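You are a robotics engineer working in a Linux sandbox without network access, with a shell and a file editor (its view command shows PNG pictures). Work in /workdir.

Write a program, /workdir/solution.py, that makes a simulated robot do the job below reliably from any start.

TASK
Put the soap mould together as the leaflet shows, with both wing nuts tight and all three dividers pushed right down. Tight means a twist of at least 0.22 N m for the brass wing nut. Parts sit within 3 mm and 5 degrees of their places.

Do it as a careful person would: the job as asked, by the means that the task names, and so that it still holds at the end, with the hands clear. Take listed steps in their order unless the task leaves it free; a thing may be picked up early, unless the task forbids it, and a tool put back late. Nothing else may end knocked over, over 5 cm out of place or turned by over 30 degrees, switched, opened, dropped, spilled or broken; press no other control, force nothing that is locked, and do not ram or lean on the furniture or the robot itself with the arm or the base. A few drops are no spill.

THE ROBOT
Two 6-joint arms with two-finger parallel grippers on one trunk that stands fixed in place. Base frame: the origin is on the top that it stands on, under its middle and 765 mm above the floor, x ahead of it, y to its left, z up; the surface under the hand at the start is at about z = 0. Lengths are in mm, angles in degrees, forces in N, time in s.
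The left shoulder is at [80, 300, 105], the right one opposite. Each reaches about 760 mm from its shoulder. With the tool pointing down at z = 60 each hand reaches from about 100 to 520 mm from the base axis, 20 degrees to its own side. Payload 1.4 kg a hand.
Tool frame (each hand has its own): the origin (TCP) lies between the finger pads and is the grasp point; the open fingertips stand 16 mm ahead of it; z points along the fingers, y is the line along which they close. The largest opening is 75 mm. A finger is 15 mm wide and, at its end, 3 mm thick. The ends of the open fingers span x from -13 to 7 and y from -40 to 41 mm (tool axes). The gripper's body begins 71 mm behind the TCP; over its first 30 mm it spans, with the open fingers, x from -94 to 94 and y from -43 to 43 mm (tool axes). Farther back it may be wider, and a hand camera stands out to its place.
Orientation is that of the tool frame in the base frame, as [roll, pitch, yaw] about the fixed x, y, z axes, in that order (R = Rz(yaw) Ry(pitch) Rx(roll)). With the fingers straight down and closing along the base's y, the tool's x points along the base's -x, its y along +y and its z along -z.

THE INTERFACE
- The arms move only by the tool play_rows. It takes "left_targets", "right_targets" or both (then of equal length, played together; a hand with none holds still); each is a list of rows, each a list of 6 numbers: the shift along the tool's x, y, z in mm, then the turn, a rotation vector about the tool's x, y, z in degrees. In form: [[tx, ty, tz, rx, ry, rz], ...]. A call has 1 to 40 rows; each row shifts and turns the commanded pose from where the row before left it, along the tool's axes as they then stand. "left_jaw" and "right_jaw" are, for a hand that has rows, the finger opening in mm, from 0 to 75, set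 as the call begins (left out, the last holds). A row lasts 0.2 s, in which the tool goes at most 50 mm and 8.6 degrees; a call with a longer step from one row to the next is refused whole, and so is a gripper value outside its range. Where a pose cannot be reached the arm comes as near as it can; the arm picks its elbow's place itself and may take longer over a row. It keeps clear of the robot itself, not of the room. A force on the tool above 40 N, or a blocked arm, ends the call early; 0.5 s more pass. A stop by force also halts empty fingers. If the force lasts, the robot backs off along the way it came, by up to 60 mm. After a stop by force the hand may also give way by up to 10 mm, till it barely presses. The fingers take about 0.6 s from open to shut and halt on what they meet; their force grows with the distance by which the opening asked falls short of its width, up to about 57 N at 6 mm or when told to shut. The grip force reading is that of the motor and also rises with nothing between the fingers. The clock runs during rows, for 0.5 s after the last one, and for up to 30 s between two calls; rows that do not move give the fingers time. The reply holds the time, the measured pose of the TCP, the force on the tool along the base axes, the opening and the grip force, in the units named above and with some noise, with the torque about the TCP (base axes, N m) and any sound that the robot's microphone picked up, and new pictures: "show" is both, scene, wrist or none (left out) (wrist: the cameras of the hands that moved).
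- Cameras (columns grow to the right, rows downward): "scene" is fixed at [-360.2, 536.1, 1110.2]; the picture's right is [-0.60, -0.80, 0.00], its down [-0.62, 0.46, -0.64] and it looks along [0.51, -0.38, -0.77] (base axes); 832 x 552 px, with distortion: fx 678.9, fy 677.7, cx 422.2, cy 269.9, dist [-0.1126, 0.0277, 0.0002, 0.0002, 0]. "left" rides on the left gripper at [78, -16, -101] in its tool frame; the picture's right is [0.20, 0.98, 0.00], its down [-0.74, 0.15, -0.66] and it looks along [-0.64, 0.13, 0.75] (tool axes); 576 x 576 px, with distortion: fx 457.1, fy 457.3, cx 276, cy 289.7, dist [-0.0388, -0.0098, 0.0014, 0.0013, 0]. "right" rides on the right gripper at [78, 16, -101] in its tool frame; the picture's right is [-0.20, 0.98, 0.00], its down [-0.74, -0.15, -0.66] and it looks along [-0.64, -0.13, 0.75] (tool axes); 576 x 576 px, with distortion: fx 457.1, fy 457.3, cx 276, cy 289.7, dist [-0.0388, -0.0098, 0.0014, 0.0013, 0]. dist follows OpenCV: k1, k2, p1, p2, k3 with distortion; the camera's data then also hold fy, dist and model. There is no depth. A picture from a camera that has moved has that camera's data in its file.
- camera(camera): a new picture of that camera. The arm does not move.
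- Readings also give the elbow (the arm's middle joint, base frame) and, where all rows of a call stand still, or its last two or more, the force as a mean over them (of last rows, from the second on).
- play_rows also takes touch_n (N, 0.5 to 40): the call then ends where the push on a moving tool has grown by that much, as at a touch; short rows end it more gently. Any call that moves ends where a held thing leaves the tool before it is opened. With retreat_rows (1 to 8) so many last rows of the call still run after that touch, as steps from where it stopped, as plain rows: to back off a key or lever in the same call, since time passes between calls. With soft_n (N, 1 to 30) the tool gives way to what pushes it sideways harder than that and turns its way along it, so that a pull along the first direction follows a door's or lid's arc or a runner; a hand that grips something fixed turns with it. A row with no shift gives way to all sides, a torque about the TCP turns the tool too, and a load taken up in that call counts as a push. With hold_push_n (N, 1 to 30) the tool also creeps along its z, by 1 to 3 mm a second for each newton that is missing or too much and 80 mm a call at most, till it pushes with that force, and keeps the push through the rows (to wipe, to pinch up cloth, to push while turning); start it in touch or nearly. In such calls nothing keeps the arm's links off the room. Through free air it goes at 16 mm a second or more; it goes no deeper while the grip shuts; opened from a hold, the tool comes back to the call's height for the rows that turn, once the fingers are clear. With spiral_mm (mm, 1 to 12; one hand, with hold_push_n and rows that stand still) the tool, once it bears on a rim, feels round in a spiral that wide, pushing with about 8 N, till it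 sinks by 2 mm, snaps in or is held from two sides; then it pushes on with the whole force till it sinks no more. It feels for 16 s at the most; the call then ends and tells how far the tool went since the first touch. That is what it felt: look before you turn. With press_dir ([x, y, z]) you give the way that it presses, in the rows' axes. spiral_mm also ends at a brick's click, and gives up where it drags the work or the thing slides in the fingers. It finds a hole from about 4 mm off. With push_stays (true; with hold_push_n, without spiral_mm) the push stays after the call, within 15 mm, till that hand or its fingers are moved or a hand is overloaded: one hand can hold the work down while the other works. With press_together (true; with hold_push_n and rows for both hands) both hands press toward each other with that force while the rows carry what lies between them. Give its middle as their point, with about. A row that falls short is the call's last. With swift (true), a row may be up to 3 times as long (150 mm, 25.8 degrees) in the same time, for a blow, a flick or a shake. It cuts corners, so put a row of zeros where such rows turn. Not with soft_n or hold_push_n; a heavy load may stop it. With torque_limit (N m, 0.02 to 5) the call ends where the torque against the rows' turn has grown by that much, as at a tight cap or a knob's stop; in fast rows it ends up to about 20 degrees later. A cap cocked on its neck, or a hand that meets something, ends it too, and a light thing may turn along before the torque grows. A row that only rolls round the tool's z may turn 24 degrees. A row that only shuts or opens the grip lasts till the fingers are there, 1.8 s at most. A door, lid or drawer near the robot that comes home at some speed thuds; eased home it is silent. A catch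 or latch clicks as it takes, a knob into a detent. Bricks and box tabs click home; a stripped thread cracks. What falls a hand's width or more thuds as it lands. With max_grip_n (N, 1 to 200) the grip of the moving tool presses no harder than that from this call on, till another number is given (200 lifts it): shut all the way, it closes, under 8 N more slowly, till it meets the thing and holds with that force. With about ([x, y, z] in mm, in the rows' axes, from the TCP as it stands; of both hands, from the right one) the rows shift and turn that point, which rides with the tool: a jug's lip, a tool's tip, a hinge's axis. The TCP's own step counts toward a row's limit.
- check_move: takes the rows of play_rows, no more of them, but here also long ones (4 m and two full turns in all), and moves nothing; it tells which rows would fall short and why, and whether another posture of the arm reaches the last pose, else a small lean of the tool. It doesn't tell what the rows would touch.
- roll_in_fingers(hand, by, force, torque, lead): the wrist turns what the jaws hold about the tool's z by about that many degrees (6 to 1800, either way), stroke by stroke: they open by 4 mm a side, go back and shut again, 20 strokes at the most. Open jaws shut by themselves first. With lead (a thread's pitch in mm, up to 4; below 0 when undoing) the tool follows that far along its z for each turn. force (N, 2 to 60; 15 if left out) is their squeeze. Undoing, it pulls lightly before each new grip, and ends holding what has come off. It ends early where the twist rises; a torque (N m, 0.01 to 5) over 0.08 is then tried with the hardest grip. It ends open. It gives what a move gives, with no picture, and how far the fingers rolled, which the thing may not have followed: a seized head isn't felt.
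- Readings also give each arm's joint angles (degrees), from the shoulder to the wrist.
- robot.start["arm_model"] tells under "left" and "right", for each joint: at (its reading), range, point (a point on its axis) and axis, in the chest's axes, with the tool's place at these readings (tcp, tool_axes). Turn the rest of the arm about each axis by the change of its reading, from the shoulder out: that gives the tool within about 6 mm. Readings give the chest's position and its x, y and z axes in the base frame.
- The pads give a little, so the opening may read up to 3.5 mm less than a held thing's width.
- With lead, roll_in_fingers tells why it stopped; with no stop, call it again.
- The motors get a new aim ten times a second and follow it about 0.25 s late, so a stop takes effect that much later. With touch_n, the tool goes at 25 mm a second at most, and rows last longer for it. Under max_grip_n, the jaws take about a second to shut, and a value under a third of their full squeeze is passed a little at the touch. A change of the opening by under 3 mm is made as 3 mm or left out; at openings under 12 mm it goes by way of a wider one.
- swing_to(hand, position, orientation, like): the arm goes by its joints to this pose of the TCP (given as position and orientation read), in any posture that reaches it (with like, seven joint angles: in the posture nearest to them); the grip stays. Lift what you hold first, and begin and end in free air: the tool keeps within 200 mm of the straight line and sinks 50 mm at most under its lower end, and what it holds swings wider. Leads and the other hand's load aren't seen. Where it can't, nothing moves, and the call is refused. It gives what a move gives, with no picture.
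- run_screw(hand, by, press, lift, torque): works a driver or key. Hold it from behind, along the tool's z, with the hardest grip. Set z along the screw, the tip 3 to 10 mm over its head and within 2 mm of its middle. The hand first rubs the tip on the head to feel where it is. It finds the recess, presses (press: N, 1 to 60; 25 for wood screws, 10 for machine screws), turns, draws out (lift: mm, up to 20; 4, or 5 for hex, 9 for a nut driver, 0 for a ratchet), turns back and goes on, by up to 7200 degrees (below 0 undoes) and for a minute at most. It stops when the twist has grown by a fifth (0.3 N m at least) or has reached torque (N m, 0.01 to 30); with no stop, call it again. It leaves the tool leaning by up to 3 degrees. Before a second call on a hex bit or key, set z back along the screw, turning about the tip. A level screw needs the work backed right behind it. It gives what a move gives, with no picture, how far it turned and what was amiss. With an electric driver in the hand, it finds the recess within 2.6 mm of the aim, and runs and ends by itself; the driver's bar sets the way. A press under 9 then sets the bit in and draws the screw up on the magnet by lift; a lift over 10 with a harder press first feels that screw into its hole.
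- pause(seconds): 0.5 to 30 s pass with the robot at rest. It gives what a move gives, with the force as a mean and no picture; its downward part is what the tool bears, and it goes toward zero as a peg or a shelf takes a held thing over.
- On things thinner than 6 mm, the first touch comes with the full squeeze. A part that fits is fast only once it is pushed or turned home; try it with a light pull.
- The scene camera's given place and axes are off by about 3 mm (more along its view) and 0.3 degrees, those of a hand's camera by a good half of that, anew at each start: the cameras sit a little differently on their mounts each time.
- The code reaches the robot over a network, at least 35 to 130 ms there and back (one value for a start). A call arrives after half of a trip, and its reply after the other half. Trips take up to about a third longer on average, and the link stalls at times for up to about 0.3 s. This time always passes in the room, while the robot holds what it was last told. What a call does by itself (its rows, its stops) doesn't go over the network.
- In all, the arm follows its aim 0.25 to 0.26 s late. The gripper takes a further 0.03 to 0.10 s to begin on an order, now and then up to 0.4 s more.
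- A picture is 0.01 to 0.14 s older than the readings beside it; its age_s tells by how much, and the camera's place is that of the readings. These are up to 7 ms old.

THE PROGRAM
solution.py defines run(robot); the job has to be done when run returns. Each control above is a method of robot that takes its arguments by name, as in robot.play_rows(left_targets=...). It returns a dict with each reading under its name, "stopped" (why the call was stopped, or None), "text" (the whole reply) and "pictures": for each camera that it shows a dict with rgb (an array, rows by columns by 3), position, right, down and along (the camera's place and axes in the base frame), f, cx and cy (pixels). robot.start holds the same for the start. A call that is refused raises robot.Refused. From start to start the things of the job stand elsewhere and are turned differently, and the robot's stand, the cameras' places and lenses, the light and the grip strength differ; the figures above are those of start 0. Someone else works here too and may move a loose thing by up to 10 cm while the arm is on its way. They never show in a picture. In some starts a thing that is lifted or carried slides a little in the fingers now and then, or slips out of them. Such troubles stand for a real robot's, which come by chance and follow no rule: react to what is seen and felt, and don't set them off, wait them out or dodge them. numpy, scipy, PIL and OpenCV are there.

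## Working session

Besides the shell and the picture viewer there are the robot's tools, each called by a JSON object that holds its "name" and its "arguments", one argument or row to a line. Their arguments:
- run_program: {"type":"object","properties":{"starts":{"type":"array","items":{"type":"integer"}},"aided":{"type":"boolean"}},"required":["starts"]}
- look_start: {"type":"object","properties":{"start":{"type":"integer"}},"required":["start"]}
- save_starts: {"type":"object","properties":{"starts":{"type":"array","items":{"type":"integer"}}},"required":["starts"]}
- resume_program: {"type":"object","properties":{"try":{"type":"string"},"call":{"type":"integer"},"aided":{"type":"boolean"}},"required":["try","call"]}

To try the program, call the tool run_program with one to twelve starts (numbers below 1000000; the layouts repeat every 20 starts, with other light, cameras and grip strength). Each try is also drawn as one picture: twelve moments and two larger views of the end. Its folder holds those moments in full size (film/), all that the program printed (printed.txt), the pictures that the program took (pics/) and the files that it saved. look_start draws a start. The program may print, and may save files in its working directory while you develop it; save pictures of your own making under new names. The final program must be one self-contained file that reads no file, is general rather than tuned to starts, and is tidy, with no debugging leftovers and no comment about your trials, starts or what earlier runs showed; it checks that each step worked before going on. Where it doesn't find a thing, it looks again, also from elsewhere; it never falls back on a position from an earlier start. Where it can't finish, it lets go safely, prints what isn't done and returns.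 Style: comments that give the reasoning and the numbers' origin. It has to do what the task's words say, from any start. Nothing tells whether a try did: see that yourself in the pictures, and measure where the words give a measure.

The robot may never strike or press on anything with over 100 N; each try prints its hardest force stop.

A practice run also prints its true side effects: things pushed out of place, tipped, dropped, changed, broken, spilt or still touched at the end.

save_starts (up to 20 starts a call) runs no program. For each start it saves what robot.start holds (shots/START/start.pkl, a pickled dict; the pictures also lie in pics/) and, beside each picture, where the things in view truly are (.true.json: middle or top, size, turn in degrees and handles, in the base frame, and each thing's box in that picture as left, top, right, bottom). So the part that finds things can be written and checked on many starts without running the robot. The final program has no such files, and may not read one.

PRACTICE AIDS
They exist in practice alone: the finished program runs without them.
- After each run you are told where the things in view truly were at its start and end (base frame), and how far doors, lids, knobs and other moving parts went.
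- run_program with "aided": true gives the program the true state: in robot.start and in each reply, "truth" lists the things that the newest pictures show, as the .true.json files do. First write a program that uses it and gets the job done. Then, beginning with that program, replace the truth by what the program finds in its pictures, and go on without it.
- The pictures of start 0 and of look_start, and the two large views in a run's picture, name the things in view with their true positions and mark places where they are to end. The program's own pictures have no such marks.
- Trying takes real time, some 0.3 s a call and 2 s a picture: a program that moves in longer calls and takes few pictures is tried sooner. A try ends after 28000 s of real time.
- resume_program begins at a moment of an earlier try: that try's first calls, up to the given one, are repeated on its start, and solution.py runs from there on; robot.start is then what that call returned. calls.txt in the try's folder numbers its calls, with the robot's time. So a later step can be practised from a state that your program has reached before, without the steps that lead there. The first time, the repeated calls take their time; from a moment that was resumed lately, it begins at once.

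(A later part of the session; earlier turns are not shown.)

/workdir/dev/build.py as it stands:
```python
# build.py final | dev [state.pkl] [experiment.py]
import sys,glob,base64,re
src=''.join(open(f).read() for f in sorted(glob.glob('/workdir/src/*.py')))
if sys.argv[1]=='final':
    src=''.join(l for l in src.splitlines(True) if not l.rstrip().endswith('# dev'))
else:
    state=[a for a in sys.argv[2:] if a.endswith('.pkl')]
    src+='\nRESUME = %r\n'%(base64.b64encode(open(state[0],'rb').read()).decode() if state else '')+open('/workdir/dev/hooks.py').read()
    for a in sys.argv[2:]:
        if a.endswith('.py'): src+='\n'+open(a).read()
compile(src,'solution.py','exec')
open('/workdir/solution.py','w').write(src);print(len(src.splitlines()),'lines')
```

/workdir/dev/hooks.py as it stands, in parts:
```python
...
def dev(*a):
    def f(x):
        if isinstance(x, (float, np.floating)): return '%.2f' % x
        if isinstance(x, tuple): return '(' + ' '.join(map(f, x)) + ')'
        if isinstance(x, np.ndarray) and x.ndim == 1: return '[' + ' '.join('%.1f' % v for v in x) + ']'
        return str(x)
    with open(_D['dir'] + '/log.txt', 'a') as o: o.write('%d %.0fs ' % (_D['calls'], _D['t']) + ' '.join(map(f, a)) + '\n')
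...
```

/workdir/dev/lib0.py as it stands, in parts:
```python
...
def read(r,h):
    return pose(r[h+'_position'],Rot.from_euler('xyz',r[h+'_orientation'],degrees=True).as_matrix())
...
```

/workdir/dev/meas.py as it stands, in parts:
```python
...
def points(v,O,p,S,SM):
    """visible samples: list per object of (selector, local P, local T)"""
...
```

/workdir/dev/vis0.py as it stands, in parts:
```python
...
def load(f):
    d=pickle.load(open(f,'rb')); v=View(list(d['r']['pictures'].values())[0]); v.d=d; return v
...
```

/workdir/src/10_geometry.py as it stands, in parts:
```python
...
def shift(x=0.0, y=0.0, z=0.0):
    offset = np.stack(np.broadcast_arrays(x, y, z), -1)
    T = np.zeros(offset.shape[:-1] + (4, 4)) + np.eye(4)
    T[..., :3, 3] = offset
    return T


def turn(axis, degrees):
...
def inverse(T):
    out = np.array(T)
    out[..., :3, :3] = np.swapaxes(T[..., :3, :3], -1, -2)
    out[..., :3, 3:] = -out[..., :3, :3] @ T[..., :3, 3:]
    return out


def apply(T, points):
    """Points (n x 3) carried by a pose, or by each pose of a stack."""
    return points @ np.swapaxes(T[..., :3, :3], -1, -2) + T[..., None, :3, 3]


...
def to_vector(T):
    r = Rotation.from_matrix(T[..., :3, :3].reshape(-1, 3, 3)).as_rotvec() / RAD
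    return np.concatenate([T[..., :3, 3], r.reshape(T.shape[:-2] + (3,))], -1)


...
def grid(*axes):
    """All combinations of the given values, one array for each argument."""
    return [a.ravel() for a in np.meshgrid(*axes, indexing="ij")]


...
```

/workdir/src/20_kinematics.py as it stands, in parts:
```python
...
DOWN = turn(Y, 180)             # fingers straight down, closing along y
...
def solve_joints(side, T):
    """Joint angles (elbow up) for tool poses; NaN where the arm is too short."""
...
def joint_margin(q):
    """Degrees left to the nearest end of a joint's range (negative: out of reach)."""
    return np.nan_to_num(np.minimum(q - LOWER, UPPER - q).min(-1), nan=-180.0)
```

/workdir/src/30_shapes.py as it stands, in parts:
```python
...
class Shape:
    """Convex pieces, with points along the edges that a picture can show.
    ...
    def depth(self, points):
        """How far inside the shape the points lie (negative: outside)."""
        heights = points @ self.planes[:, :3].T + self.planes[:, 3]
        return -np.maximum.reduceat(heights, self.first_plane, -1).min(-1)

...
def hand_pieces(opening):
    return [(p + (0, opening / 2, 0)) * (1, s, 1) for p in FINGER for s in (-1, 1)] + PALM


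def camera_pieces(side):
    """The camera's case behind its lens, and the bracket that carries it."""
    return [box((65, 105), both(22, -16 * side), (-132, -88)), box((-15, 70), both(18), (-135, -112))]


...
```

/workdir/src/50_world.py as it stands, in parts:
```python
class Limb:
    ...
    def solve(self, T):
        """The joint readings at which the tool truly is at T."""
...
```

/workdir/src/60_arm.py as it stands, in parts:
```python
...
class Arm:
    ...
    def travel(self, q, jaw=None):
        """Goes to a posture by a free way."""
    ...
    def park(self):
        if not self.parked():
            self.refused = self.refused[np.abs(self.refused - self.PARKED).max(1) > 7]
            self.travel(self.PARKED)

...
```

View /workdir/start0/pics/000_scene.png

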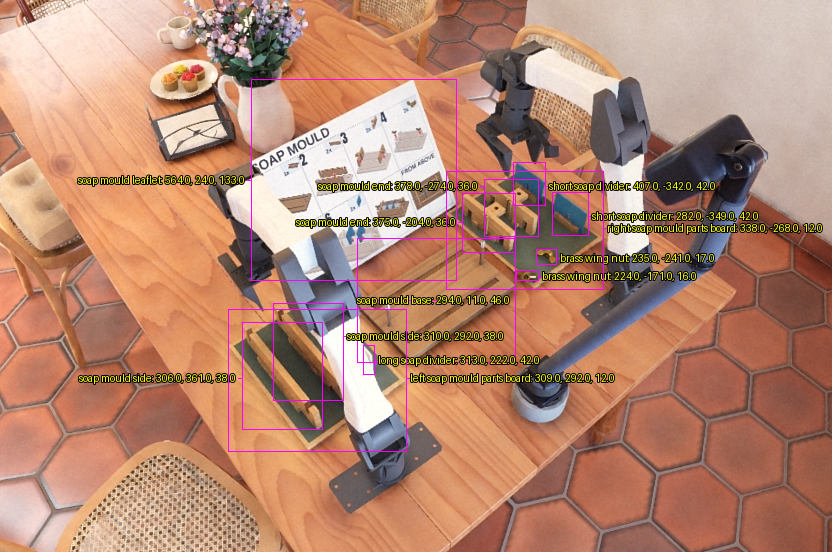

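```bash
cd /workdir && cat src/40_vision.py
```

```text
# ----------------------------------------------------------------------------
# Pictures
# ----------------------------------------------------------------------------

BINS = 12                       # edge directions told apart, 15 degrees each


def camera_pose(picture):
    T = shift(*picture["position"])
    axes = np.array([picture[k] for k in ("right", "down", "along")]).T
    T[:3, :3] = Rotation.from_matrix(axes).as_matrix()
    return T


def bin_of(tangents):
    """The direction bin of the normal to these directions in a picture."""
    return np.rint(np.arctan2(tangents[..., 0], -tangents[..., 1]) * BINS / np.pi).astype(int) % BINS


class Lens:
    """A camera without its distortion, and what the robot hides from it."""

    def __init__(self, picture, scale=1.0):
        self.size = np.rint(np.array(picture["rgb"].shape[1::-1]) * scale).astype(int)
        self.focal = np.array([picture["f"], picture.get("fy", picture["f"])]) * scale
        self.centre = (np.array([picture["cx"], picture["cy"]]) + 0.5) * scale - 0.5
        self.blocked = np.full(self.size[::-1], np.inf, np.float32)

    def project(self, points):
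        return points[..., :2] / np.maximum(points[..., 2:], 1.0) * self.focal + self.centre

    def cells(self, pixels):
        u, v = np.moveaxis(np.clip(pixels + 0.5, 0, self.size - 1).astype(int), -1, 0)
        return v, u

    def block(self, pieces, balls=()):
        """Marks what lies behind these pieces and balls (camera axes) as hidden, and the rim too."""
        shapes = [(p[:, 2].mean(), cv2.convexHull(self.project(p).clip(-3000, 3000).astype(np.int32)))
                  for p in pieces if p[:, 2].max() > 15 and p[:, 2].min() > -25]
        for centre, radius in balls:
            if centre[2] > radius + 20:
                ring = circle(*centre, radius * norm(centre) / centre[2], 12)
                shapes.append((centre[2], self.project(ring).clip(-3000, 3000).astype(np.int32)))
        self.blocked[:] = np.inf
        for depth, outline in sorted(shapes, key=lambda s: -s[0]):
            cv2.fillConvexPoly(self.blocked, outline, max(float(depth) - 25, 0.0))
        self.blocked[[0, -1]] = self.blocked[:, [0, -1]] = 0
        self.blocked = cv2.erode(self.blocked, np.ones((9, 9), np.uint8))

    def shows(self, pixels, depths):
        return (depths > 20) & (depths < self.blocked[self.cells(pixels)])


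class View(Lens):
    """A picture with its edges, arranged to give the nearest one of any direction at once."""

    def __init__(self, picture, camera, scale=1.0):
        super().__init__(picture, scale)
        self.picture, self.camera = picture, camera
        K = np.array([[picture["f"], 0, picture["cx"]], [0, picture.get("fy", picture["f"]), picture["cy"]], [0, 0, 1]])
        rgb = cv2.undistort(np.ascontiguousarray(picture["rgb"]), K, np.array(picture.get("dist", np.zeros(5)), float))
        self.rgb = cv2.resize(rgb, tuple(map(int, self.size)), interpolation=cv2.INTER_AREA)
        self.smooth = cv2.GaussianBlur(self.rgb.astype(np.float32), (0, 0), 0.8)
        self.colours = None
        self.find_edges()

    def find_edges(self):
        gx, gy = (cv2.Sobel(self.smooth, cv2.CV_32F, i, 1 - i) / 8 for i in (1, 0))
        xx, xy, yy = ((a * b).sum(2) for a, b in ((gx, gx), (gx, gy), (gy, gy)))
        angle = 0.5 * np.arctan2(cv2.GaussianBlur(2 * xy, (0, 0), 1.2), cv2.GaussianBlur(xx - yy, (0, 0), 1.2))
        c, s = np.cos(angle), np.sin(angle)
        slope = np.sqrt(np.maximum(xx * c * c + 2 * xy * c * s + yy * s * s, 0))
        v, u = np.indices(slope.shape, np.float32)
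        before, after = (cv2.remap(slope, u + k * c, v + k * s, cv2.INTER_LINEAR) for k in (-1, 1))
        # The flattest quarter of the picture tells how grainy this camera is.
        floor = max(2.0, 2.5 * np.percentile(slope, 25))
        ridge = (slope > floor) & (slope >= before) & (slope > after)
        peak, before, after = slope[ridge], before[ridge], after[ridge]
        fine = 0.5 * (after - before) / (2 * peak - before - after)
        # Entry 0 stands for "no edge at all".
        self.edges = np.vstack([[-1e4, -1e4], np.c_[u[ridge] + fine * c[ridge], v[ridge] + fine * s[ridge]]]).astype(np.float32)
        self.strength = np.r_[0, peak ** 2 / (peak ** 2 + (2 * floor) ** 2)].astype(np.float32)
        rows, columns = np.nonzero(ridge)
        self.nearest = np.zeros((BINS,) + slope.shape, np.int32)
        for k in range(BINS):
            chosen = np.flatnonzero(np.abs(np.sin(angle[ridge] - k * np.pi / BINS)) < np.sin(15 * RAD))
            if len(chosen):
                free = np.ones(slope.shape, np.uint8)
                free[rows[chosen], columns[chosen]] = 0
                labels = cv2.distanceTransformWithLabels(free, cv2.DIST_L2, 3, labelType=cv2.DIST_LABEL_PIXEL)[1]
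                self.nearest[k] = chosen[labels - 1] + 1

    def match(self, pixels, bins):
        """For each pixel the way to the nearest edge of its direction, and that edge's strength."""
        found = self.nearest[(bins,) + self.cells(pixels)]
        return self.edges[found] - pixels, self.strength[found]

    def classes(self):
        """For each of COLOURS a map: above 0 where the picture has that colour, else -0.5."""
        if self.colours is None:
            # Ratios don't depend on shade; their ranges leave room for a camera's colour cast.
            r, g, b = np.moveaxis(np.log(self.smooth + 4), -1, 0)
            red, yellow = r - g, g - b
            found = np.array([(red > 0.1) & (yellow > 0.15),
                              (red < 0.15) & (red > -0.3) & (yellow > -0.02) & (yellow < 0.4) & (g < np.log(165)),
                              (red < -0.12) & (yellow < 0.02),
                              (np.abs(red) < 0.16) & (np.abs(yellow) < 0.16) & (g > np.log(120)),
                              (yellow > 0.45) & (yellow > red + 0.33)])
            # The table is wood too, so that colour proves little.
            self.colours = np.where(found, np.float32([0.1, 0.5, 0.5, 0.5, 0.5])[:, None, None], np.float32(-0.5))
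        return self.colours

    def colour_match(self, points, colours):
        """How well points (camera axes) have their materials' colours; 0 where they are hidden."""
        pixels = self.project(points)
        return self.shows(pixels, points[..., 2]) * self.classes()[(colours,) + self.cells(pixels)]


# ----------------------------------------------------------------------------
# The estimate. The arms' readings are off by degrees and the fits are tight to
# half a millimetre, so everything is measured from pictures: one Kalman filter
# holds small corrections to a tree of frames (arms, cameras, things), and each
# picture corrects all of them by the edges that it shows.
# ----------------------------------------------------------------------------

class Estimate:
    SIZE = 176

    def __init__(self):
        self.mean = np.zeros(self.SIZE)
        self.spread = np.zeros((self.SIZE, self.SIZE))      # the covariance
        self.used = 0

    def allot(self, count):
        self.used += count
        return slice(self.used - count, self.used)

    def forget(self, slots, keep=0.0):
        self.mean[slots] *= keep
        self.spread[slots] *= keep
        self.spread[:, slots] *= keep


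def sigmas(across, up, tilt, yaw):
    return np.array([across, across, up, tilt, tilt, yaw], float)


class Frame:
    """A pose: that of the parent frame, then a given one, then an estimated correction."""

    def __init__(self, estimate, parent=None, local=None, sigma=(0,) * 6):
        self.estimate, self.slots = estimate, estimate.allot(6)
        self.place(parent, shift() if local is None else local, sigma)

    def place(self, parent, local, sigma, pivot=None):
        self.parent, self.local = parent, local
        self.estimate.forget(self.slots)
        self.loosen(sigma, pivot)

    def loosen(self, sigma, pivot=None):
        """Adds doubt, given about a frame in the parent (else in the parent's axes, about this origin)."""
        A = adjoint(inverse(self.local) @ (shift(*self.local[:3, 3]) if pivot is None else pivot)) * sigma
        self.estimate.spread[self.slots, self.slots] += A @ A.T

    def relative(self):
        return self.local @ to_pose(self.estimate.mean[self.slots])

    def pose(self):
        return self.parent.pose() @ self.relative() if self.parent else self.relative()

    def motion(self):
        """6 x SIZE: how this frame moves, in the outer axes, with each entry of the estimate."""
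        M = self.parent.motion() if self.parent else np.zeros((6, Estimate.SIZE))
        M[:, self.slots] += adjoint(self.pose())
        return M

    def rides_on(self, other):
        return self is other or (self.parent is not None and self.parent.rides_on(other))


class Joints(Frame):
    """An arm's hand, from its joint readings plus each joint's offset, scale error and sag."""

    def __init__(self, estimate, side):
        self.estimate, self.side, self.q = estimate, side, None
        self.parent = Frame(estimate, sigma=sigmas(3, 3, 0.5, 0.5))
        self.slots = estimate.allot(18)
        # The brief gives 2 to 6 degrees at the hand; fixed offsets make most of that.
        estimate.spread[self.slots, self.slots] = np.diag([2.2 ** 2] * 6 + [0.8 ** 2] * 12)

    @staticmethod
    def terms(q):
        """6 x 18 for each posture: what each entry of the estimate adds to each joint."""
        T = np.zeros(q.shape + (18,))
        six = np.arange(6)
        T[..., six, six] = 1
        T[..., six, six + 6] = (q - (30, 10, 90, 80, 90, 0)) / 90
        # Each link's weight bends the joints before it, by the sine of its lean.
        leans = np.sin((np.cumsum(q[..., 1:4], -1) - (0, 14, 0)) * RAD)
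        T[..., [1, 1, 2, 1, 2, 3], six + 12] = leans[..., [0, 1, 1, 2, 2, 2]]
        return T

    def true(self, q):
        return q + self.terms(q) @ self.estimate.mean[self.slots]

    def relative(self):
        return chain(self.side, self.true(self.q))[-1]

    def motion(self):
        M = self.parent.motion()
        turns = joint_motions(self.side, chain(self.side, self.true(self.q)))
        M[:, self.slots] += adjoint(self.parent.pose()) @ turns @ self.terms(self.q)
        return M


class Body(Frame):
    def __init__(self, estimate, kind, shape=None):
        super().__init__(estimate)
        self.kind, self.shape = kind, shape or SHAPES[kind]
        self.known = False      # whether its pose is known well enough to look for its edges
        self.suspect = False    # whether a picture showed its place plainly, and it wasn't there
        self.seat = None        # the number of its place in the mould, once it is there for good

    def middle(self):
        return apply(self.pose(), self.shape.middle[None])[0]

    def doubt(self):
        """In mm: how well its place is known if all else were known exactly."""
        spread, own = self.estimate.spread, np.zeros(Estimate.SIZE, bool)
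        own[self.slots] = True
        link = spread[own][:, ~own]
        left = spread[own][:, own] - link @ np.linalg.solve(spread[~own][:, ~own] + 1e-6 * np.eye((~own).sum()), link.T)
        return np.sqrt(np.diag(left)[:3].max().clip(0))


class Screen:
    """Bodies as things that hide others from a camera."""

    def __init__(self, camera, bodies):
        poses = [inverse(camera) @ b.pose() for b in bodies]
        self.items = [(b.shape, inverse(T), apply(T, b.shape.middle[None])[0]) for b, T in zip(bodies, poses)]

    def visible(self, points):
        """The numbers of those points (camera axes) that no body hides."""
        keep, rays = np.arange(len(points)), unit(points)
        for shape, back, middle in self.items:
            near = np.flatnonzero(middle @ middle - (rays[keep] @ middle) ** 2 < shape.radius ** 2)
            if len(near):
                keep = np.delete(keep, near[shape.hides(back[:3, 3], apply(back, points[keep[near]]))])
        return keep


def skin_in_sight(camera, bodies, screens):
    """The bodies' surface points that no screen hides (camera axes), and their colours."""
    points = np.vstack([apply(inverse(camera) @ b.pose(), b.shape.skin) for b in bodies])
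    keep = Screen(camera, screens).visible(points)
    return points[keep], np.concatenate([b.shape.colours for b in bodies])[keep]


class Contour:
    """The edge points of some bodies that a camera should see, about 4 pixels apart."""

    def __init__(self, lens, camera, bodies, screens, anywhere=False):
        parts = [(np.zeros((0, 3)), np.zeros((0, 2)), np.zeros(0, int), np.zeros(0, int))]
        for number, body in enumerate(bodies):
            shape, T = body.shape, inverse(camera) @ body.pose()
            i = shape.facing(inverse(T)[:3, 3])
            points = apply(T, shape.points[i])
            pixels = lens.project(points)
            tangents = lens.project(apply(T, shape.points[i] + shape.tangents[i])) - pixels
            stride = np.rint(4 / np.maximum(norm(tangents, axis=1) * shape.spacing[i], 0.1)).clip(1)
            keep = (anywhere | lens.shows(pixels, points[:, 2])) & (i % stride == 0)
            parts.append((points[keep], unit(tangents[keep]), shape.edge[i[keep]], np.full(keep.sum(), number)))
        parts = [np.concatenate(p) for p in zip(*parts)]
        keep = Screen(camera, screens).visible(parts[0])
        self.points, tangents, edges, self.owner = (p[keep] for p in parts)
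        self.pixels, self.depths = lens.project(self.points), self.points[:, 2]
        self.normals, self.bins = tangents[:, ::-1] * (-1, 1), bin_of(tangents)
        # Points on one edge share their errors, so a long edge counts less than its length.
        _, edges, counts = np.unique(edges * len(bodies) + self.owner, return_inverse=True, return_counts=True)
        self.weights = (counts[edges] + 4.0) ** -0.5

    def rates(self, lens, camera, bodies):
        """n x 2 x SIZE: how the points' pixels move with each entry of the estimate."""
        x, y, z = self.points.T
        o = np.zeros_like(z)
        along = np.array([[1 / z, o, -x / z ** 2], [o, 1 / z, -y / z ** 2]]).transpose(2, 0, 1) * lens.focal[:, None]
        rates = np.concatenate([along, np.cross(self.points[:, None], along) * RAD], 2)
        out = np.zeros((len(z), 2, Estimate.SIZE))
        into_camera, own = adjoint(inverse(camera.pose())), camera.motion()
        for number in np.unique(self.owner):
            mine = self.owner == number
            out[mine] = rates[mine] @ (into_camera @ (bodies[number].motion() - own))
        return out


SHARP = 1.2         # pixels: how far a right model's edges lie from the picture's
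CHANCE = 0.25       # how well a wrong pose matches on average, on this grainy table


def agreement(gaps, strength, width=SHARP):
    return strength * np.exp(-0.5 * (gaps ** 2).sum(-1) / width ** 2)


class Fit:
    """Fits the estimate to one picture. It works in z, the change counted in standard deviations."""

    def __init__(self, estimate, view, bodies, screens, spread=None):
        self.estimate, self.view, self.bodies, self.screens = estimate, view, list(bodies), screens
        values, vectors = np.linalg.eigh(estimate.spread if spread is None else spread)
        self.root = (vectors * np.sqrt(values.clip(0)))[:, values > 1e-9]
        self.prior, self.z = estimate.mean.copy(), np.zeros(self.root.shape[1])
        self.random = np.random.default_rng(0)
        self.move(0)

    def move(self, step):
        self.z = self.z + step
        self.estimate.mean = self.prior + self.root @ self.z
        self.contour = c = Contour(self.view, self.view.camera.pose(), self.bodies, self.screens)
        self.rates = c.rates(self.view, self.view.camera, self.bodies) @ self.root

    def equations(self, chosen, step, width=SHARP):
        """The normal equations for a further step, from the prior and the chosen points."""
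        c, rates = self.contour, self.rates[chosen]
        gaps, strength = self.view.match(c.pixels[chosen] + rates @ step, c.bins[chosen])
        weights = c.weights[chosen] * strength / width ** 2 / (1 + 0.5 * (gaps ** 2).sum(1) / width ** 2) ** 2
        across = np.einsum("nik,ni->nk", rates, c.normals[chosen])
        return (np.eye(len(step)) + across.T @ (across * weights[:, None]),
                across.T @ (weights * (gaps * c.normals[chosen]).sum(1)) - self.z - step)

    def polish(self, widths=(2.0, 1.5, SHARP, SHARP, SHARP)):
        step = np.zeros_like(self.z)
        for width in widths:
            step = step + np.linalg.solve(*self.equations(slice(None), step, width))
        self.move(step)

    def search(self, group, count=3000):
        """Finds the best fit for a group of bodies, among those that the other bodies allow.

        Parallel edges give many false local fits, so it draws many guesses,
        lets the best ones settle, and then does the same round the winner.
        """
        c = self.contour
        mine = np.isin(c.owner, [self.bodies.index(b) for b in group if b in self.bodies])
        if mine.sum() < 8:
            return
        H, g = self.equations(~mine, np.zeros_like(self.z))
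        centre, root = np.linalg.solve(H, g), np.linalg.inv(np.linalg.cholesky(H)).T
        i = self.random.permutation(np.flatnonzero(mine))[:320]
        weights = c.weights[i] * mine.sum() / len(i)
        rates = self.rates[i] @ root
        # Only the few directions that move these edges are searched; sizes are in pixels.
        across = np.einsum("nik,ni->nk", rates, c.normals[i])
        squares, ways = np.linalg.eigh(across.T @ across / len(i))
        sizes = np.sqrt(squares[::-1].clip(0))
        if sizes[0] < 0.5:
            return
        ways = ways[:, ::-1][:, :min(12, (sizes > 0.15).sum())]
        rates = (rates @ ways).astype(np.float32)
        across = np.einsum("nik,ni->nk", rates, c.normals[i])
        # Guesses are counted from the present fit, which lies at `now` in the prior.
        now = -ways.T @ np.linalg.solve(root, centre)

        def evaluate(guesses, width):
            pixels = c.pixels[i].astype(np.float32) + np.tensordot((guesses - now).astype(np.float32), rates, (1, 2))
            gaps, strength = self.view.match(pixels, c.bins[i])
            shown = self.view.shows(pixels, c.depths[i]) * weights
            scores = (shown * (agreement(gaps, strength, width) - CHANCE)).sum(1) - 0.5 * (guesses ** 2).sum(1)
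            return scores, gaps, shown * strength

        def settle(guesses, widths):
            for width in widths:
                _, gaps, w = evaluate(guesses, width)
                w = w / width ** 2 / (1 + 0.5 * (gaps ** 2).sum(-1) / width ** 2) ** 2
                H = (w[:, None] * across.T) @ across + np.eye(len(now))
                g = (w * (gaps * c.normals[i]).sum(-1)) @ across - guesses
                guesses = guesses + np.linalg.solve(H, g[..., None])[..., 0]
            return guesses[np.argsort(-evaluate(guesses, 1.5)[0])]

        best = now[None]
        for reach in (1.3, 0.4, 0.15):
            width = np.clip(0.25 * reach * sizes[0], 1.5, 4.0)
            draws = int(np.clip(40 * reach * sizes[0] ** 1.5, 60, count))
            around = best[self.random.integers(len(best), size=draws)] * (reach < 1)
            # Some guesses differ in a few directions only: that is how a fit slides along its edges.
            varied = self.random.random((draws, len(now))) < (1 if reach > 1 else 0.4)
            guesses = around + np.where(varied, reach, 0.02) * self.random.standard_normal(varied.shape)
            guesses = guesses[np.argsort(-evaluate(guesses, width)[0])[:max(24, draws // 25)]]
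            best = settle(np.vstack([best, guesses]), (width, width, 0.7 * width + 0.45, 2.0, 1.5, 1.5))[:6]
        self.move(root @ ways @ (best[0] - now))

    def verdict(self):
        """For each body: the weight of its edges in view, and the share that the picture bears out."""
        c = self.contour
        found = agreement(*self.view.match(c.pixels, c.bins), 1.5)
        shown, met = (np.bincount(c.owner, w, len(self.bodies)) for w in (c.weights, c.weights * found))
        return {b: (s, m / max(s, 1e-9)) for b, s, m in zip(self.bodies, shown, met)}

    def score(self):
        return sum(shown * (share - CHANCE) for shown, share in self.verdict().values()) - 0.5 * self.z @ self.z

    def commit(self):
        H, _ = self.equations(slice(None), np.zeros_like(self.z))
        self.estimate.spread = self.root @ np.linalg.solve(H, self.root.T)

    def undo(self):
        self.estimate.mean = self.prior
```

```bash
cd /workdir && python3 - <<'E'
import pickle,glob
for f in sorted(glob.glob('runs/018*/replies.pkl')):
    R=pickle.load(open(f,'rb'))
    print(f.split('/')[1],[(n,str(r[k])[:30]) for n,name,kw,r in R if name=='play_rows' for k in r if 'reach' in k][:8])
E
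cat dev/replay.py dev/sim0.py dev/t8.py; nproc
```

```text
018_start1 []
018_start2 []
018_start3 []
018_start4 [(394, 'row 9 (row 9: the arm would me'), (399, 'row 2 (row 2: joint 6 at its e'), (406, 'row 7 (row 7: the arm would me'), (410, 'row 15 (row 15: joint 6 at its'), (411, 'row 1 (row 1: joint 6 at its e'), (420, 'row 7 (row 7: the arm would me'), (424, 'row 15 (row 15: joint 6 at its'), (425, 'row 1 (row 1: joint 6 at its e')]
018_start5 []
018_start6 []
018_start7 [(258, 'row 4 (row 4: the arm would me'), (261, 'row 1 (row 1: the arm would me'), (262, 'row 1 (row 1: the arm would me'), (263, 'row 1 (row 1: the arm would me')]
018_start8 [(497, 'row 12 (row 12: the arm would '), (501, 'row 10 (row 10: joint 6 at its'), (502, 'row 1 (row 1: joint 6 at its e')]
# exec(open('/workdir/dev/replay.py').read()); job=resume('runs/006_start0', 56); job.run()
import os; os.environ.setdefault('OPENBLAS_NUM_THREADS','1')
exec(open('/workdir/dev/env.py').read())
RESUME=''
exec(compile(open('/workdir/dev/hooks.py').read(),'hooks','exec'))
_F={}
def files_of(run):
    if run not in _F:
        R=[r[0] for r in pickle.load(open(run+'/replies.pkl','rb')) if r[3]['pictures']]
        fs=sorted(glob.glob(run+'/pics/*.png'),key=lambda f:int(f.split('/')[-1].split('_')[0]))
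        _F[run]=dict(zip(R[::-1],fs[::-1]))
    return _F[run]
class Done(Exception): pass
class Fake:
    class Refused(Exception): pass
    def __init__(s,run,after=0):
        s.run=run; R=pickle.load(open(run+'/replies.pkl','rb')); s.R=[r for r in R if r[0]>after]; s.stop=1e9
        s.start=pickle.load(open(run+'/start.pkl','rb')) if os.path.exists(run+'/start.pkl') else None
    def __getattr__(s,name):
        def call(**kw):
            if not s.R or s.R[0][0]>s.stop: raise Done()
            n,nm,k,r=s.R.pop(0)
            assert nm==name,(n,nm,name)
            for c,p in r['pictures'].items(): p['rgb']=cv2.imread(files_of(s.run)[n])[...,::-1].copy()
            return r
        return call
def resume(run,call=0,stop=1e9):
    run=run if run.startswith('/') else '/workdir/runs/'+run
    os.makedirs('/tmp/rp',exist_ok=True); os.system('rm -f /tmp/rp/*'); _D['dir']='/tmp/rp'
    f=Fake(run,call); f.stop=stop; spy=_Spy(f)
    if not call: return Job(spy),{}
    job,_D['calls'],extra=_load(open(sorted(glob.glob(run+'/state_%d_*'%call))[0],'rb').read(),spy)
    return job,extra
def picture_of(run,n):
    run=run if run.startswith('/') else '/workdir/runs/'+run
    f=files_of(run)[n]; p=json.load(open(f[:-4]+'.json')); p['rgb']=cv2.imread(f)[...,::-1].copy(); return f[:-4].split('_')[-1],p
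def state_at(run,call):
    "the last checkpoint before a call, with the arms' readings of that call"
    ns=[int(f.split('state_')[1].split('_')[0]) for f in glob.glob(f'/workdir/runs/{run}/state_*')]
    job,extra=resume(run,max(n for n in ns if n<=call))
    r=[r for n,nm,k,r in pickle.load(open(f'/workdir/runs/{run}/replies.pkl','rb')) if n<=call and 'left_position' in r][-1]
    for a in job.arms: a.limb.note(r); a.aim=a.limb.read; a.jaw=a.limb.opening
    return job
exec(open('/workdir/dev/env.py').read())
def setup(s,upto='nut',tilt_lying=117):
    start=pickle.load(open(f'/workdir/shots/{s}/start.pkl','rb'));w=World(start);tr=truth(s)
    for b in w.bodies[:4]:
        t=[t for t in tr if t['name']==NAMES[b.kind]][0];b.place(None,shift(*t['centre'][:2])@turn(Z,t['yaw']+(90 if 'board' in b.kind else 180)),np.zeros(6))
    for b,t in zip(w.of('nut'),[t for t in tr if 'nut' in t['name']]*2):
        lay(w,b,t['centre'][:2],t['yaw'],tilt_lying if t['tilt']>60 else 0)
    for b in w.bodies: b.known=True
    arms=[Arm(None,w,n) for n in('left','right')];arms[0].other,arms[1].other=arms[1],arms[0]
    for kind in('side','end','nut','long','short'):
        if kind==upto: break
        for part,seats in zip(w.of(kind),seats_of(kind)): part.place(w.base,seats[0],np.zeros(6));part.seat=0
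    return w,arms
def lay(w,b,xy,yaw,tilt):
    T=shift(*xy)@turn(Z,yaw)@turn(X,tilt)@shift(*-b.shape.middle)
    P=apply(T,b.shape.corners);b.place(None,shift(z=(Terrain(w.bodies[:3]).under(P)-P[:,2]).max())@T,np.zeros(6))
def topview(w):
    h=Terrain(w.known()).heights[260:860,200:1320]
    return cv2.applyColorMap(np.uint8(np.sqrt(h.clip(0,100))*25),cv2.COLORMAP_VIRIDIS)[::-1,::-1].copy()
exec(open('/workdir/dev/env.py').read())
kinds=os.environ.get('KINDS','side,end,nut,long,short').split(',')
for s in map(int,sys.argv[1:]):
    start=pickle.load(open(f'/workdir/shots/{s}/start.pkl','rb'));w=World(start);tr=truth(s)
    for b in w.bodies[:4]:
        t=[t for t in tr if t['name']==NAMES[b.kind]][0];b.place(None,shift(*t['centre'][:2])@turn(Z,t['yaw']+(90 if 'board' in b.kind else 180)),np.zeros(6))
    for b,t in zip(w.of('nut'),[t for t in tr if 'nut' in t['name']]*2):
        tilt=117 if t['tilt']>60 else 0
        T=shift(*t['centre'][:2])@turn(Z,t['yaw'])@turn(X,tilt)@shift(z=-11.3)
        P=apply(T,b.shape.corners);b.place(None,shift(z=(Terrain(w.bodies[:3]).under(P)-P[:,2]).max())@T,np.zeros(6))
    for b in w.bodies: b.known=True
    arms=[Arm(None,w,n) for n in('left','right')];arms[0].other,arms[1].other=arms[1],arms[0]
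    t=time.time();print(s,end=': ')
    for kind in('side','end','nut','long','short'):
        for part,seats in zip(w.of(kind),seats_of(kind)[::-1] if kind in('end','short') else seats_of(kind)):
            out=''
            if kind not in kinds: part.place(w.base,seats[0],np.zeros(6));continue
            for hop in range(5):
                c=Plan(arms,w,part,seats).from_rest()
                if kind=='short' and c.cost>12 and part.parent is not w.base and part is w.of(kind)[0]: out+='(%.0f)via'%min(c.cost,99);c=Plan(arms,w,part,seats_of(kind)[0]).from_rest();via=True
                else: via=False
                if not np.isfinite(c.cost): out+='FAIL';part.place(w.base,seats[0],np.zeros(6));break
                out+='%s%.0f(%.0f,%.0f)'%(c.arm.name[0].upper(),c.cost,tilt_of(part.pose()@c.grasp@DOWN),tilt_of(c.place@c.grasp@DOWN))+{29.5:'g',16:'b'}.get(c.width,'')
                if c.seat is not None:
                    part.place(w.base,c.seat,np.zeros(6))
                    if via: continue
                    break
                T=c.place; out+='[%.0f]'%tilt_of(T)
                if tilt_of(T)<45: T=shift(*T[:2,3],arms[0].terrain(part).under(T[:3,3]))@turn(Z,yaw_of(T))
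                part.place(None,T,np.zeros(6))
            print(kind[:2],out,end=' ')
    print('%.0fs'%(time.time()-t),flush=True)
2
```

```bash
cd /workdir && cat > dev/x20.py <<'E'
def experiment(job):
    L,R=job.arms
    job.park()
    rng=np.random.default_rng(0); out=[]
    for fr in (0,180):
        TR=shift(260,0,230)@turn(X,45)@turn(Z,fr)@DOWN
        q=R.limb.solve(TR); dev('R',q,joint_margin(q))
        if joint_margin(q)<0: continue
        L.park(); R.travel(q,60)
        for fl in (0,180):
            q=L.limb.solve(shift(260,0,230)@turn(X,-45)@turn(Z,fl)@DOWN@shift(z=-130)); dev('L',q,joint_margin(q))
            if joint_margin(q)<0: continue
            L.travel(q,30)
            for k in range(40):
                T=shift(260,0,230)@turn(X,-45)@shift(rng.uniform(-70,70),rng.uniform(-10,10),0)@turn(Y,rng.uniform(-30,30))@turn(X,rng.uniform(-20,20))@turn(Z,fl)@DOWN
                aims=T@shift(z=np.arange(-110,10,3.0))
                if joint_margin(solve_joints(1,aims)).min()<1: continue
                rows=to_vector(inverse(np.concatenate([[L.aim],aims[:-1]]))@aims)
                text=job.robot.check_move(left_targets=rows.tolist())['text']
                out.append((R.limb.read,aims,text)); dev(text[:200])
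    pickle.dump(out,open('hh.pkl','wb'))
E
python3 dev/build.py dev dev/x20.py
```

```text
2210 lines
```

{"name": "run_program", "arguments": {
  "starts": [0,1],
  "aided": true
}}

```text
start 0: the program ran to its end; ended at 8 s after 9 calls; force stops 0; side effects: none; picture: runs/019_start0/film.png
truly, at the start (base frame, mm): soap mould base middle [294.0, 11.0, 46.0], turned -87.0 degrees; soap mould side middle [306.0, 361.0, 38.0], turned 3.0 degrees; soap mould end middle [375.0, -204.0, 36.0], turned -87.0 degrees; short soap divider middle [282.0, -349.0, 42.0], turned 3.0 degrees; soap mould side middle [310.0, 292.0, 38.0], turned 3.0 degrees; soap mould end middle [378.0, -274.0, 36.0], turned -87.0 degrees; short soap divider middle [407.0, -342.0, 42.0], turned 3.0 degrees; long soap divider middle [313.0, 222.0, 42.0], turned 3.0 degrees; brass wing nut middle [224.0, -171.0, 16.0], turned 41.0 degrees; brass wing nut middle [235.0, -241.0, 17.0], turned -167.0 degrees; right soap mould parts board middle [338.0, -268.0, 12.0], turned -87.0 degrees; left soap mould parts board middle [309.0, 292.0, 12.0], turned -87.0 degrees; soap mould leaflet middle [564.0, 24.0, 133.0], turned -86.0 degrees
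truly, at the end (base frame, mm): soap mould base middle [294.0, 11.0, 46.0], turned -87.0 degrees; soap mould side middle [306.0, 361.0, 38.0], turned 3.0 degrees; soap mould end middle [375.0, -204.0, 36.0], turned -87.0 degrees; short soap divider middle [282.0, -349.0, 42.0], turned 3.0 degrees; soap mould side middle [310.0, 292.0, 38.0], turned 3.0 degrees; soap mould end middle [378.0, -274.0, 36.0], turned -87.0 degrees; short soap divider middle [407.0, -342.0, 42.0], turned 3.0 degrees; long soap divider middle [313.0, 222.0, 42.0], turned 3.0 degrees; brass wing nut middle [224.0, -171.0, 16.0], turned 41.0 degrees; brass wing nut middle [235.0, -241.0, 17.0], turned -167.0 degrees; left soap mould parts board middle [309.0, 292.0, 12.0], turned -87.0 degrees; soap mould leaflet middle [564.0, 24.0, 133.0], turned -86.0 degrees; right soap mould parts board middle [338.0, -268.0, 12.0], turned -87.0 degrees

start 1: the program ran to its end; ended at 7 s after 9 calls; force stops 0; side effects: none; picture: runs/019_start1/film.png
truly, at the start (base frame, mm): soap mould base middle [318.0, 54.0, 46.0], turned -90.0 degrees; soap mould side middle [357.0, 398.0, 38.0], turned -1.0 degrees; soap mould end middle [387.0, -165.0, 36.0], turned -90.0 degrees; short soap divider middle [286.0, -305.0, 42.0], turned 0.0 degrees; soap mould side middle [356.0, 328.0, 38.0], turned -1.0 degrees; soap mould end middle [387.0, -235.0, 36.0], turned -90.0 degrees; short soap divider middle [411.0, -305.0, 42.0], turned 0.0 degrees; long soap divider middle [356.0, 258.0, 42.0], turned -1.0 degrees; brass wing nut middle [226.0, -175.0, 17.0], turned -88.0 degrees; brass wing nut middle [218.0, -264.0, 17.0], turned 167.0 degrees; left soap mould parts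 board middle [356.0, 328.0, 12.0], turned -91.0 degrees; right soap mould parts board middle [347.0, -227.0, 12.0], turned -90.0 degrees; soap mould leaflet middle [593.0, 45.0, 133.0], turned -90.0 degrees; nativity scene ground middle [345.0, 378.0, -209.0], turned 0.0 degrees
truly, at the end (base frame, mm): soap mould base middle [318.0, 54.0, 46.0], turned -90.0 degrees; soap mould side middle [357.0, 398.0, 38.0], turned -1.0 degrees; soap mould end middle [387.0, -165.0, 36.0], turned -90.0 degrees; short soap divider middle [286.0, -305.0, 42.0], turned 0.0 degrees; soap mould side middle [356.0, 328.0, 38.0], turned -1.0 degrees; soap mould end middle [387.0, -235.0, 36.0], turned -90.0 degrees; short soap divider middle [411.0, -305.0, 42.0], turned 0.0 degrees; long soap divider middle [356.0, 258.0, 42.0], turned -1.0 degrees; brass wing nut middle [226.0, -175.0, 17.0], turned -88.0 degrees; brass wing nut middle [218.0, -264.0, 17.0], turned 167.0 degrees; left soap mould parts board middle [356.0, 328.0, 12.0], turned -91.0 degrees; right soap mould parts board middle [347.0, -227.0, 12.0], turned -90.0 degrees; soap mould leaflet middle [593.0, 45.0, 133.0], turned -90.0 degrees
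```

```bash
cd /workdir && cut -c1-220 runs/019_start0/log.txt | head -30
```

```text
6 4s R [36.8 -0.5 94.7 54.9 55.5 46.6] 33.07
9 8s L [20.4 1.4 68.6 90.9 48.5 27.7] -2.88
9 8s L [30.2 -17.0 84.8 85.5 52.3 -140.6] -22.55
9 8s R [49.5 -16.0 108.9 49.9 62.7 -121.1] -3.12
9 8s END real 9s
```

```bash
cd /workdir && cat > dev/x20.py <<'E'
def experiment(job):
    L,R=job.arms
    job.park()
    rng=np.random.default_rng(0); out=[]
    for fr in (0,180):
      for fl in (0,180):
        x,z,yaw,roll,pitch=grid((220,300),(170,230),np.arange(-60,61,10.),np.arange(-40,41,10.),np.arange(-60,61,10.))
        M=shift(x,0,z)@turn(Z,yaw)@turn(Y,pitch)@turn(X,roll)
        qr=R.limb.solve(M@turn(X,45)@turn(Z,fr)@DOWN); ql=L.limb.solve(M@turn(X,-45)@turn(Z,fl)@DOWN@shift(z=-120))
        m=np.minimum.reduce([joint_margin(qr),joint_margin(ql),joint_margin(L.limb.solve(M@turn(X,-45)@turn(Z,fl)@DOWN))]); i=m.argmax(); M=M[i]
        dev('meet',fr,fl,m[i],x[i],z[i],yaw[i],roll[i],pitch[i],qr[i],ql[i])
        try:
            L.park(); R.travel(qr[i],60); L.travel(ql[i],30)
        except Trouble as t: dev('T',t); continue
        for k in range(40):
            T=M@turn(X,-45)@shift(rng.uniform(-70,70),rng.uniform(-10,10),0)@turn(Y,rng.uniform(-30,30))@turn(X,rng.uniform(-20,20))@turn(Z,fl)@DOWN
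            aims=T@shift(z=np.arange(-110,10,3.0))
            if joint_margin(solve_joints(1,aims)).min()<1: continue
            rows=to_vector(inverse(np.concatenate([[L.aim],aims[:-1]]))@aims)
            text=job.robot.check_move(left_targets=rows.tolist())['text']
            out.append((R.limb.read,aims,text)); dev(text[:200])
    pickle.dump(out,open('hh.pkl','wb'))
E
python3 dev/build.py dev dev/x20.py
```

```text
2211 lines
```

{"name": "run_program", "arguments": {
  "starts": [0],
  "aided": true
}}

```text
start 0: the program ran to its end; ended at 70 s after 168 calls; force stops 0; side effects: none; picture: runs/020_start0/film.png
truly, at the start (base frame, mm): soap mould base middle [294.0, 11.0, 46.0], turned -87.0 degrees; soap mould side middle [306.0, 361.0, 38.0], turned 3.0 degrees; soap mould end middle [375.0, -204.0, 36.0], turned -87.0 degrees; short soap divider middle [282.0, -349.0, 42.0], turned 3.0 degrees; soap mould side middle [310.0, 292.0, 38.0], turned 3.0 degrees; soap mould end middle [378.0, -274.0, 36.0], turned -87.0 degrees; short soap divider middle [407.0, -342.0, 42.0], turned 3.0 degrees; long soap divider middle [313.0, 222.0, 42.0], turned 3.0 degrees; brass wing nut middle [224.0, -171.0, 16.0], turned 41.0 degrees; brass wing nut middle [235.0, -241.0, 17.0], turned -167.0 degrees; right soap mould parts board middle [338.0, -268.0, 12.0], turned -87.0 degrees; left soap mould parts board middle [309.0, 292.0, 12.0], turned -87.0 degrees; soap mould leaflet middle [564.0, 24.0, 133.0], turned -86.0 degrees
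truly, at the end (base frame, mm): soap mould base middle [294.0, 11.0, 46.0], turned -87.0 degrees; soap mould side middle [306.0, 361.0, 38.0], turned 3.0 degrees; soap mould end middle [375.0, -204.0, 36.0], turned -87.0 degrees; short soap divider middle [282.0, -349.0, 42.0], turned 3.0 degrees; soap mould side middle [310.0, 292.0, 38.0], turned 3.0 degrees; soap mould end middle [378.0, -274.0, 36.0], turned -87.0 degrees; short soap divider middle [407.0, -342.0, 42.0], turned 3.0 degrees; long soap divider middle [313.0, 222.0, 42.0], turned 3.0 degrees; brass wing nut middle [235.0, -241.0, 17.0], turned -167.0 degrees; right soap mould parts board middle [338.0, -268.0, 12.0], turned -87.0 degrees; left soap mould parts board middle [309.0, 292.0, 12.0], turned -87.0 degrees; soap mould leaflet middle [564.0, 24.0, 133.0], turned -86.0 degrees
```

```bash
cd /workdir && grep -E "meet| T " runs/020_start0/log.txt; grep -v meet runs/020_start0/log.txt | cut -c1-250 | head -4; cat > dev/t20.py <<'E'
exec(open('/workdir/dev/env.py').read())
out=pickle.load(open('/workdir/runs/020_start0/hh.pkl','rb'))
SR=Shape(hand_pieces(60)+camera_pieces(-1)); SL=Shape(hand_pieces(30)+camera_pieces(1))
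res=[];ok=[]
for R,aims,text in out:
    rows=[int(n) for n in re.findall(r"\d+", text.partition("fall short")[2].partition("(")[0])]
    rel=inverse(R)@aims
    g=np.minimum(-SR.depth(apply(rel,SL.points[::3])).max(1),-SL.depth(apply(inverse(rel),SR.points[::3])).max(1))
    if rows:
        i=rows[0]-1; P=apply(rel[i],SL.points); k=SR.depth(P).argmax(); res.append((g[i],i,SL.points[k].round(),P[k].round()))
    else: ok.append(g.min())
for r in sorted(res,key=lambda r:-r[0])[:14]: print(r)
print(np.sort([r[0] for r in res]).round(0)); print(np.sort(ok).round(0))
E
python3 dev/t20.py
```

```text
6 4s meet 0 0 49.99 300 170 0.00 0.00 -40.00 [42.6 -13.8 124.8 12.6 77.7 32.1] [34.2 -34.3 121.3 38.0 70.8 27.1]
35 11s left hand would fall short: row 37, 38, 39, 40 (row 37: the arm would meet the other arm; short by 3.0 mm and 0.0 degrees; no clear posture reaches the last pose from here; it does with the tool turne
51 11s meet 0 180 29.30 220 170 40.00 -10.00 -20.00 [45.8 2.1 98.9 55.3 57.2 6.5] [109.6 -23.9 120.7 58.7 143.7 -53.4]
70 31s left hand would fall short: row 1, 2, 3, 4 (row 1: the arm would meet the robot's body; short by 19.0 mm and 15.0 degrees; another posture of the arm reaches the last pose)
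79 31s left hand would fall short: row 1, 2, 3, 4, 5, 6, 7, 8, 9, 10, 11 (row 1: the arm would meet the robot's body; short by 15.0 mm and 12.0 degrees; another posture of the arm reaches the last pose)
96 31s left hand would fall short: row 1 (row 1: the arm would meet the robot's body; short by 5.0 mm and 1.0 degrees; another posture of the arm reaches the last pose)
100 31s meet 180 0 27.15 220 170 -40.00 0.00 -50.00 [91.2 0.6 123.6 34.8 150.9 -83.1] [18.3 -22.1 114.5 59.6 31.0 -27.5]
143 52s meet 180 180 3.33 220 170 0.00 20.00 -10.00 [55.1 -34.5 151.2 1.3 62.7 -114.7] [68.2 -17.4 90.9 79.6 89.4 -113.9]
13 11s every row is in reach
14 11s every row is in reach
15 11s every row is in reach
16 11s every row is in reach
(np.float64(245.06017545871345), 0, array([-51.,  32., -31.]), array([ 350.,  284., -132.]))
(np.float64(237.27072350393422), 0, array([-78.,  41., -57.]), array([ 341.,  274., -139.]))
(np.float64(224.35005709329522), 0, array([-86.,  45., -66.]), array([ 330.,  262., -157.]))
(np.float64(217.88202382938576), 0, array([ 4., 16., 17.]), array([222., 369., -88.]))
(np.float64(209.7915035595356), 0, array([105.,   2., -88.]), array([ 214.,  453., -195.]))
(np.float64(198.92314902825115), 0, array([ 4., 18., 16.]), array([ 203.,  345., -111.]))
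(np.float64(-11.928503362178262), 36, array([-66., -21., -92.]), array([-31.,  42., -42.]))
[-12. 199. 210. 218. 224. 237. 245.]
[-13. -13. -13. -13. -13. -13. -13. -13. -13. -12. -12. -12. -12. -12. -11. -10. -10. -10. -10. -10.  -9.  -9.  -9.  -9.  -9.  -8.  -8.  -8.  -8.  -8.  -8.  -8.  -8.  -7.  -7.  -7.  -7.  -7.  -7.
  -7.  -7.  -7.  -7.  -7.  -7.  -7.  -7.  -6.  -6.  -6.  -6.  -6.  -6.  -6.  -5.  -5.  -5.  -5.  -4.  -4.  -4.  -3.  -2.  -2.  -2.  -2.  -1.  -0.   3.   5.   6.   6.   8.  10.  13.  13.  14.  16.
  16.  18.  18.  21.  23.  24.  27. 143. 146. 146. 147. 153. 155. 156. 156. 156. 157. 160. 160. 161. 161. 164. 164. 167. 169. 170. 171. 172. 173. 175. 175. 176. 176. 182. 187. 191. 192.]
```

```bash
cd /workdir && for s in 1 3; do grep -E "find\?|found|TROUBLE|MOVED|hover" runs/018_start$s/log.txt | grep -v "no way" | cut -c1-170 | tail -16; echo; done; cat dev/env.py dev/t9.py
```

```text
32 26s   find? nut [252.6 -199.1 20.0] [244.9 -186.7 16.5] 90.92 (7.60 0.40 -0.11)
38 31s   find? nut [233.0 -176.2 15.0] [232.9 -176.9 15.9] 97.62 (32.10 0.75 0.20)
41 34s found nut [232.3 -177.0 16.9] 91.63
45 38s   find? nut [225.7 -269.0 15.0] [227.7 -276.7 19.0] 179.54 (5.37 0.52 -0.36)
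45 38s   find? nut [252.6 -199.1 20.0] [243.1 -186.0 19.1] 0.98 (6.26 0.40 -0.27)
52 43s   find? nut [223.2 -268.9 15.0] [223.5 -267.2 17.0] 91.86 (36.11 0.66 0.20)
56 47s   find? nut [224.5 -266.8 15.0] [223.7 -266.9 16.8] 90.62 (34.90 0.65 0.21)
63 53s found nut [223.4 -267.1 17.5] 90.28
88 72s hover [1.9 -1.3 16.2 0.1 -0.1 -0.4] in hand [3.7 -0.3 53.8 0.2 -170.4 -0.7]
88 72s CHECKPOINT hover real 117s
119 102s MOVED soap mould side [369.0, 53.0, 46.0] -90.00 -> [234.0, 55.0, 26.0] -91.00 90
119 102s TROUBLE the side slipped from the fingers
125 107s   find? side [274.3 53.3 20.0] [244.1 53.3 23.5] 92.55 (7.32 0.70 0.10)
129 116s   find? side [244.1 53.3 23.5] [219.2 114.8 30.1] 2.82 (33.09 0.58 0.10)
133 124s   find? side [219.2 114.8 30.1] [240.8 54.7 23.6] 93.59 (23.30 0.85 0.10)
139 135s found side [240.7 53.2 26.8] 89.52

66 76s found nut [213.9 -283.4 17.1] 91.85
70 80s   find? nut [182.9 -160.3 15.0] [172.9 -150.0 19.0] 179.59 (8.94 0.55 -0.30)
70 80s   find? nut [187.7 -227.9 20.0] [177.2 -220.5 19.2] 179.63 (6.63 0.20 -0.50)
76 85s   find? nut [180.4 -154.8 15.0] [181.9 -157.8 16.7] 88.35 (32.75 0.66 0.25)
82 90s   find? nut [183.3 -159.5 15.0] [181.9 -157.7 16.8] 85.80 (32.57 0.73 0.17)
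87 96s found nut [182.0 -157.9 16.6] 87.65
104 112s TROUBLE the side slipped from the fingers
105 113s MOVED soap mould side [327.0, 25.0, 50.0] -89.00 -> [380.0, 30.0, 18.0] -83.00 105
113 122s   find? side [320.6 25.8 20.0] [308.5 67.5 27.3] 85.98 (11.55 0.42 0.10)
117 131s   find? side [308.5 67.5 27.3] [386.1 37.5 5.3] 91.01 (15.83 0.61 0.10)
121 140s   find? side [386.1 37.5 5.3] [413.7 74.2 30.2] 172.48 (22.22 0.55 0.10)
132 161s   find? side [320.6 25.8 20.0] [344.3 60.9 48.8] 2.88 (24.31 0.70 0.10)
136 169s   find? side [344.3 60.9 48.8] [384.8 30.3 7.9] 88.37 (21.20 0.65 0.10)
140 179s found side [382.6 31.9 9.4] 97.40
162 201s hover [0.5 0.2 18.3 -0.1 0.1 0.2] in hand [0.7 0.2 55.4 0.3 -175.4 0.1]
162 201s CHECKPOINT hover real 310s

import sys,pickle,json,glob,time,os
for _f in sorted(glob.glob('/workdir/src/[1-8]*.py')): exec(compile(open(_f).read(),_f,'exec'))
def dev(*a): pass
def checkpoint(*a,**k): pass
np.set_printoptions(precision=2,suppress=True,linewidth=200)
def overlay(w,view,z=1.,bodies=None,mask=True):
    im=view.rgb[...,::-1].copy()
    if mask:
        m=np.isfinite(view.blocked).astype(np.uint8); im[(m-cv2.erode(m,np.ones((3,3))))>0]=(255,255,0)
    im=cv2.resize(im,None,fx=z,fy=z,interpolation=cv2.INTER_CUBIC)
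    c=Contour(view,view.camera.pose(),bodies or w.known(),w.known()); a=agreement(*view.match(c.pixels,c.bins),1.5)
    for u,k in zip((c.pixels+.5)*z-.5,a): cv2.circle(im,tuple(np.round(u*16).astype(int)),13,(255,0,255) if k<.4 else (0,255,0),-1,cv2.LINE_AA,4)
    return im
def sheet(ims,cols,out='/workdir/v/a.png',scale=1):
    H=max(i.shape[0] for i in ims);W=max(i.shape[1] for i in ims)
    ims=[cv2.copyMakeBorder(i,0,H-i.shape[0],0,W-i.shape[1],cv2.BORDER_CONSTANT) for i in ims]
    while len(ims)%cols: ims.append(np.zeros_like(ims[0]))
    im=np.vstack([np.hstack(ims[i:i+cols]) for i in range(0,len(ims),cols)])
    cv2.imwrite(out,cv2.resize(im,None,fx=scale,fy=scale,interpolation=cv2.INTER_AREA) if scale!=1 else im)
NAMES={'base':'soap mould base','left board':'left soap mould parts board','right board':'right soap mould parts board','leaflet':'soap mould leaflet','side':'soap mould side','end':'soap mould end','long':'long soap divider','short':'short soap divider','nut':'brass wing nut'}
def truth(s): return json.load(open(f'/workdir/shots/{s%20}/pics/000_scene.true.json'))['things']
exec(open('/workdir/dev/replay.py').read())
import copy
Job.inspect_nut=lambda s,n:None
World.find_nut=lambda *a:None
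for run in sys.argv[1:]:
    job,_=resume(run)
    try: job.survey()
    except Done: pass
    w=job.world; dev=lambda *a:print(*a)
    _,sp=picture_of(run,9)
    for b in w.bodies[4:11]:
        for name,p in (('right',job.right.picture),):
            if b.middle()[1]>0: continue
            keep=(b.parent,b.local,w.estimate.mean.copy(),w.estimate.spread.copy()); m=b.middle(); b.known=False
            t=time.time(); ok=w.find(name,p,b,m+(40,-30,0)); print('   ->',name,b.kind,ok,b.middle()-m,'%.1fs'%(time.time()-t))
            b.parent,b.local,w.estimate.mean,w.estimate.spread=keep; b.known=True
    dev=lambda *a:None
```

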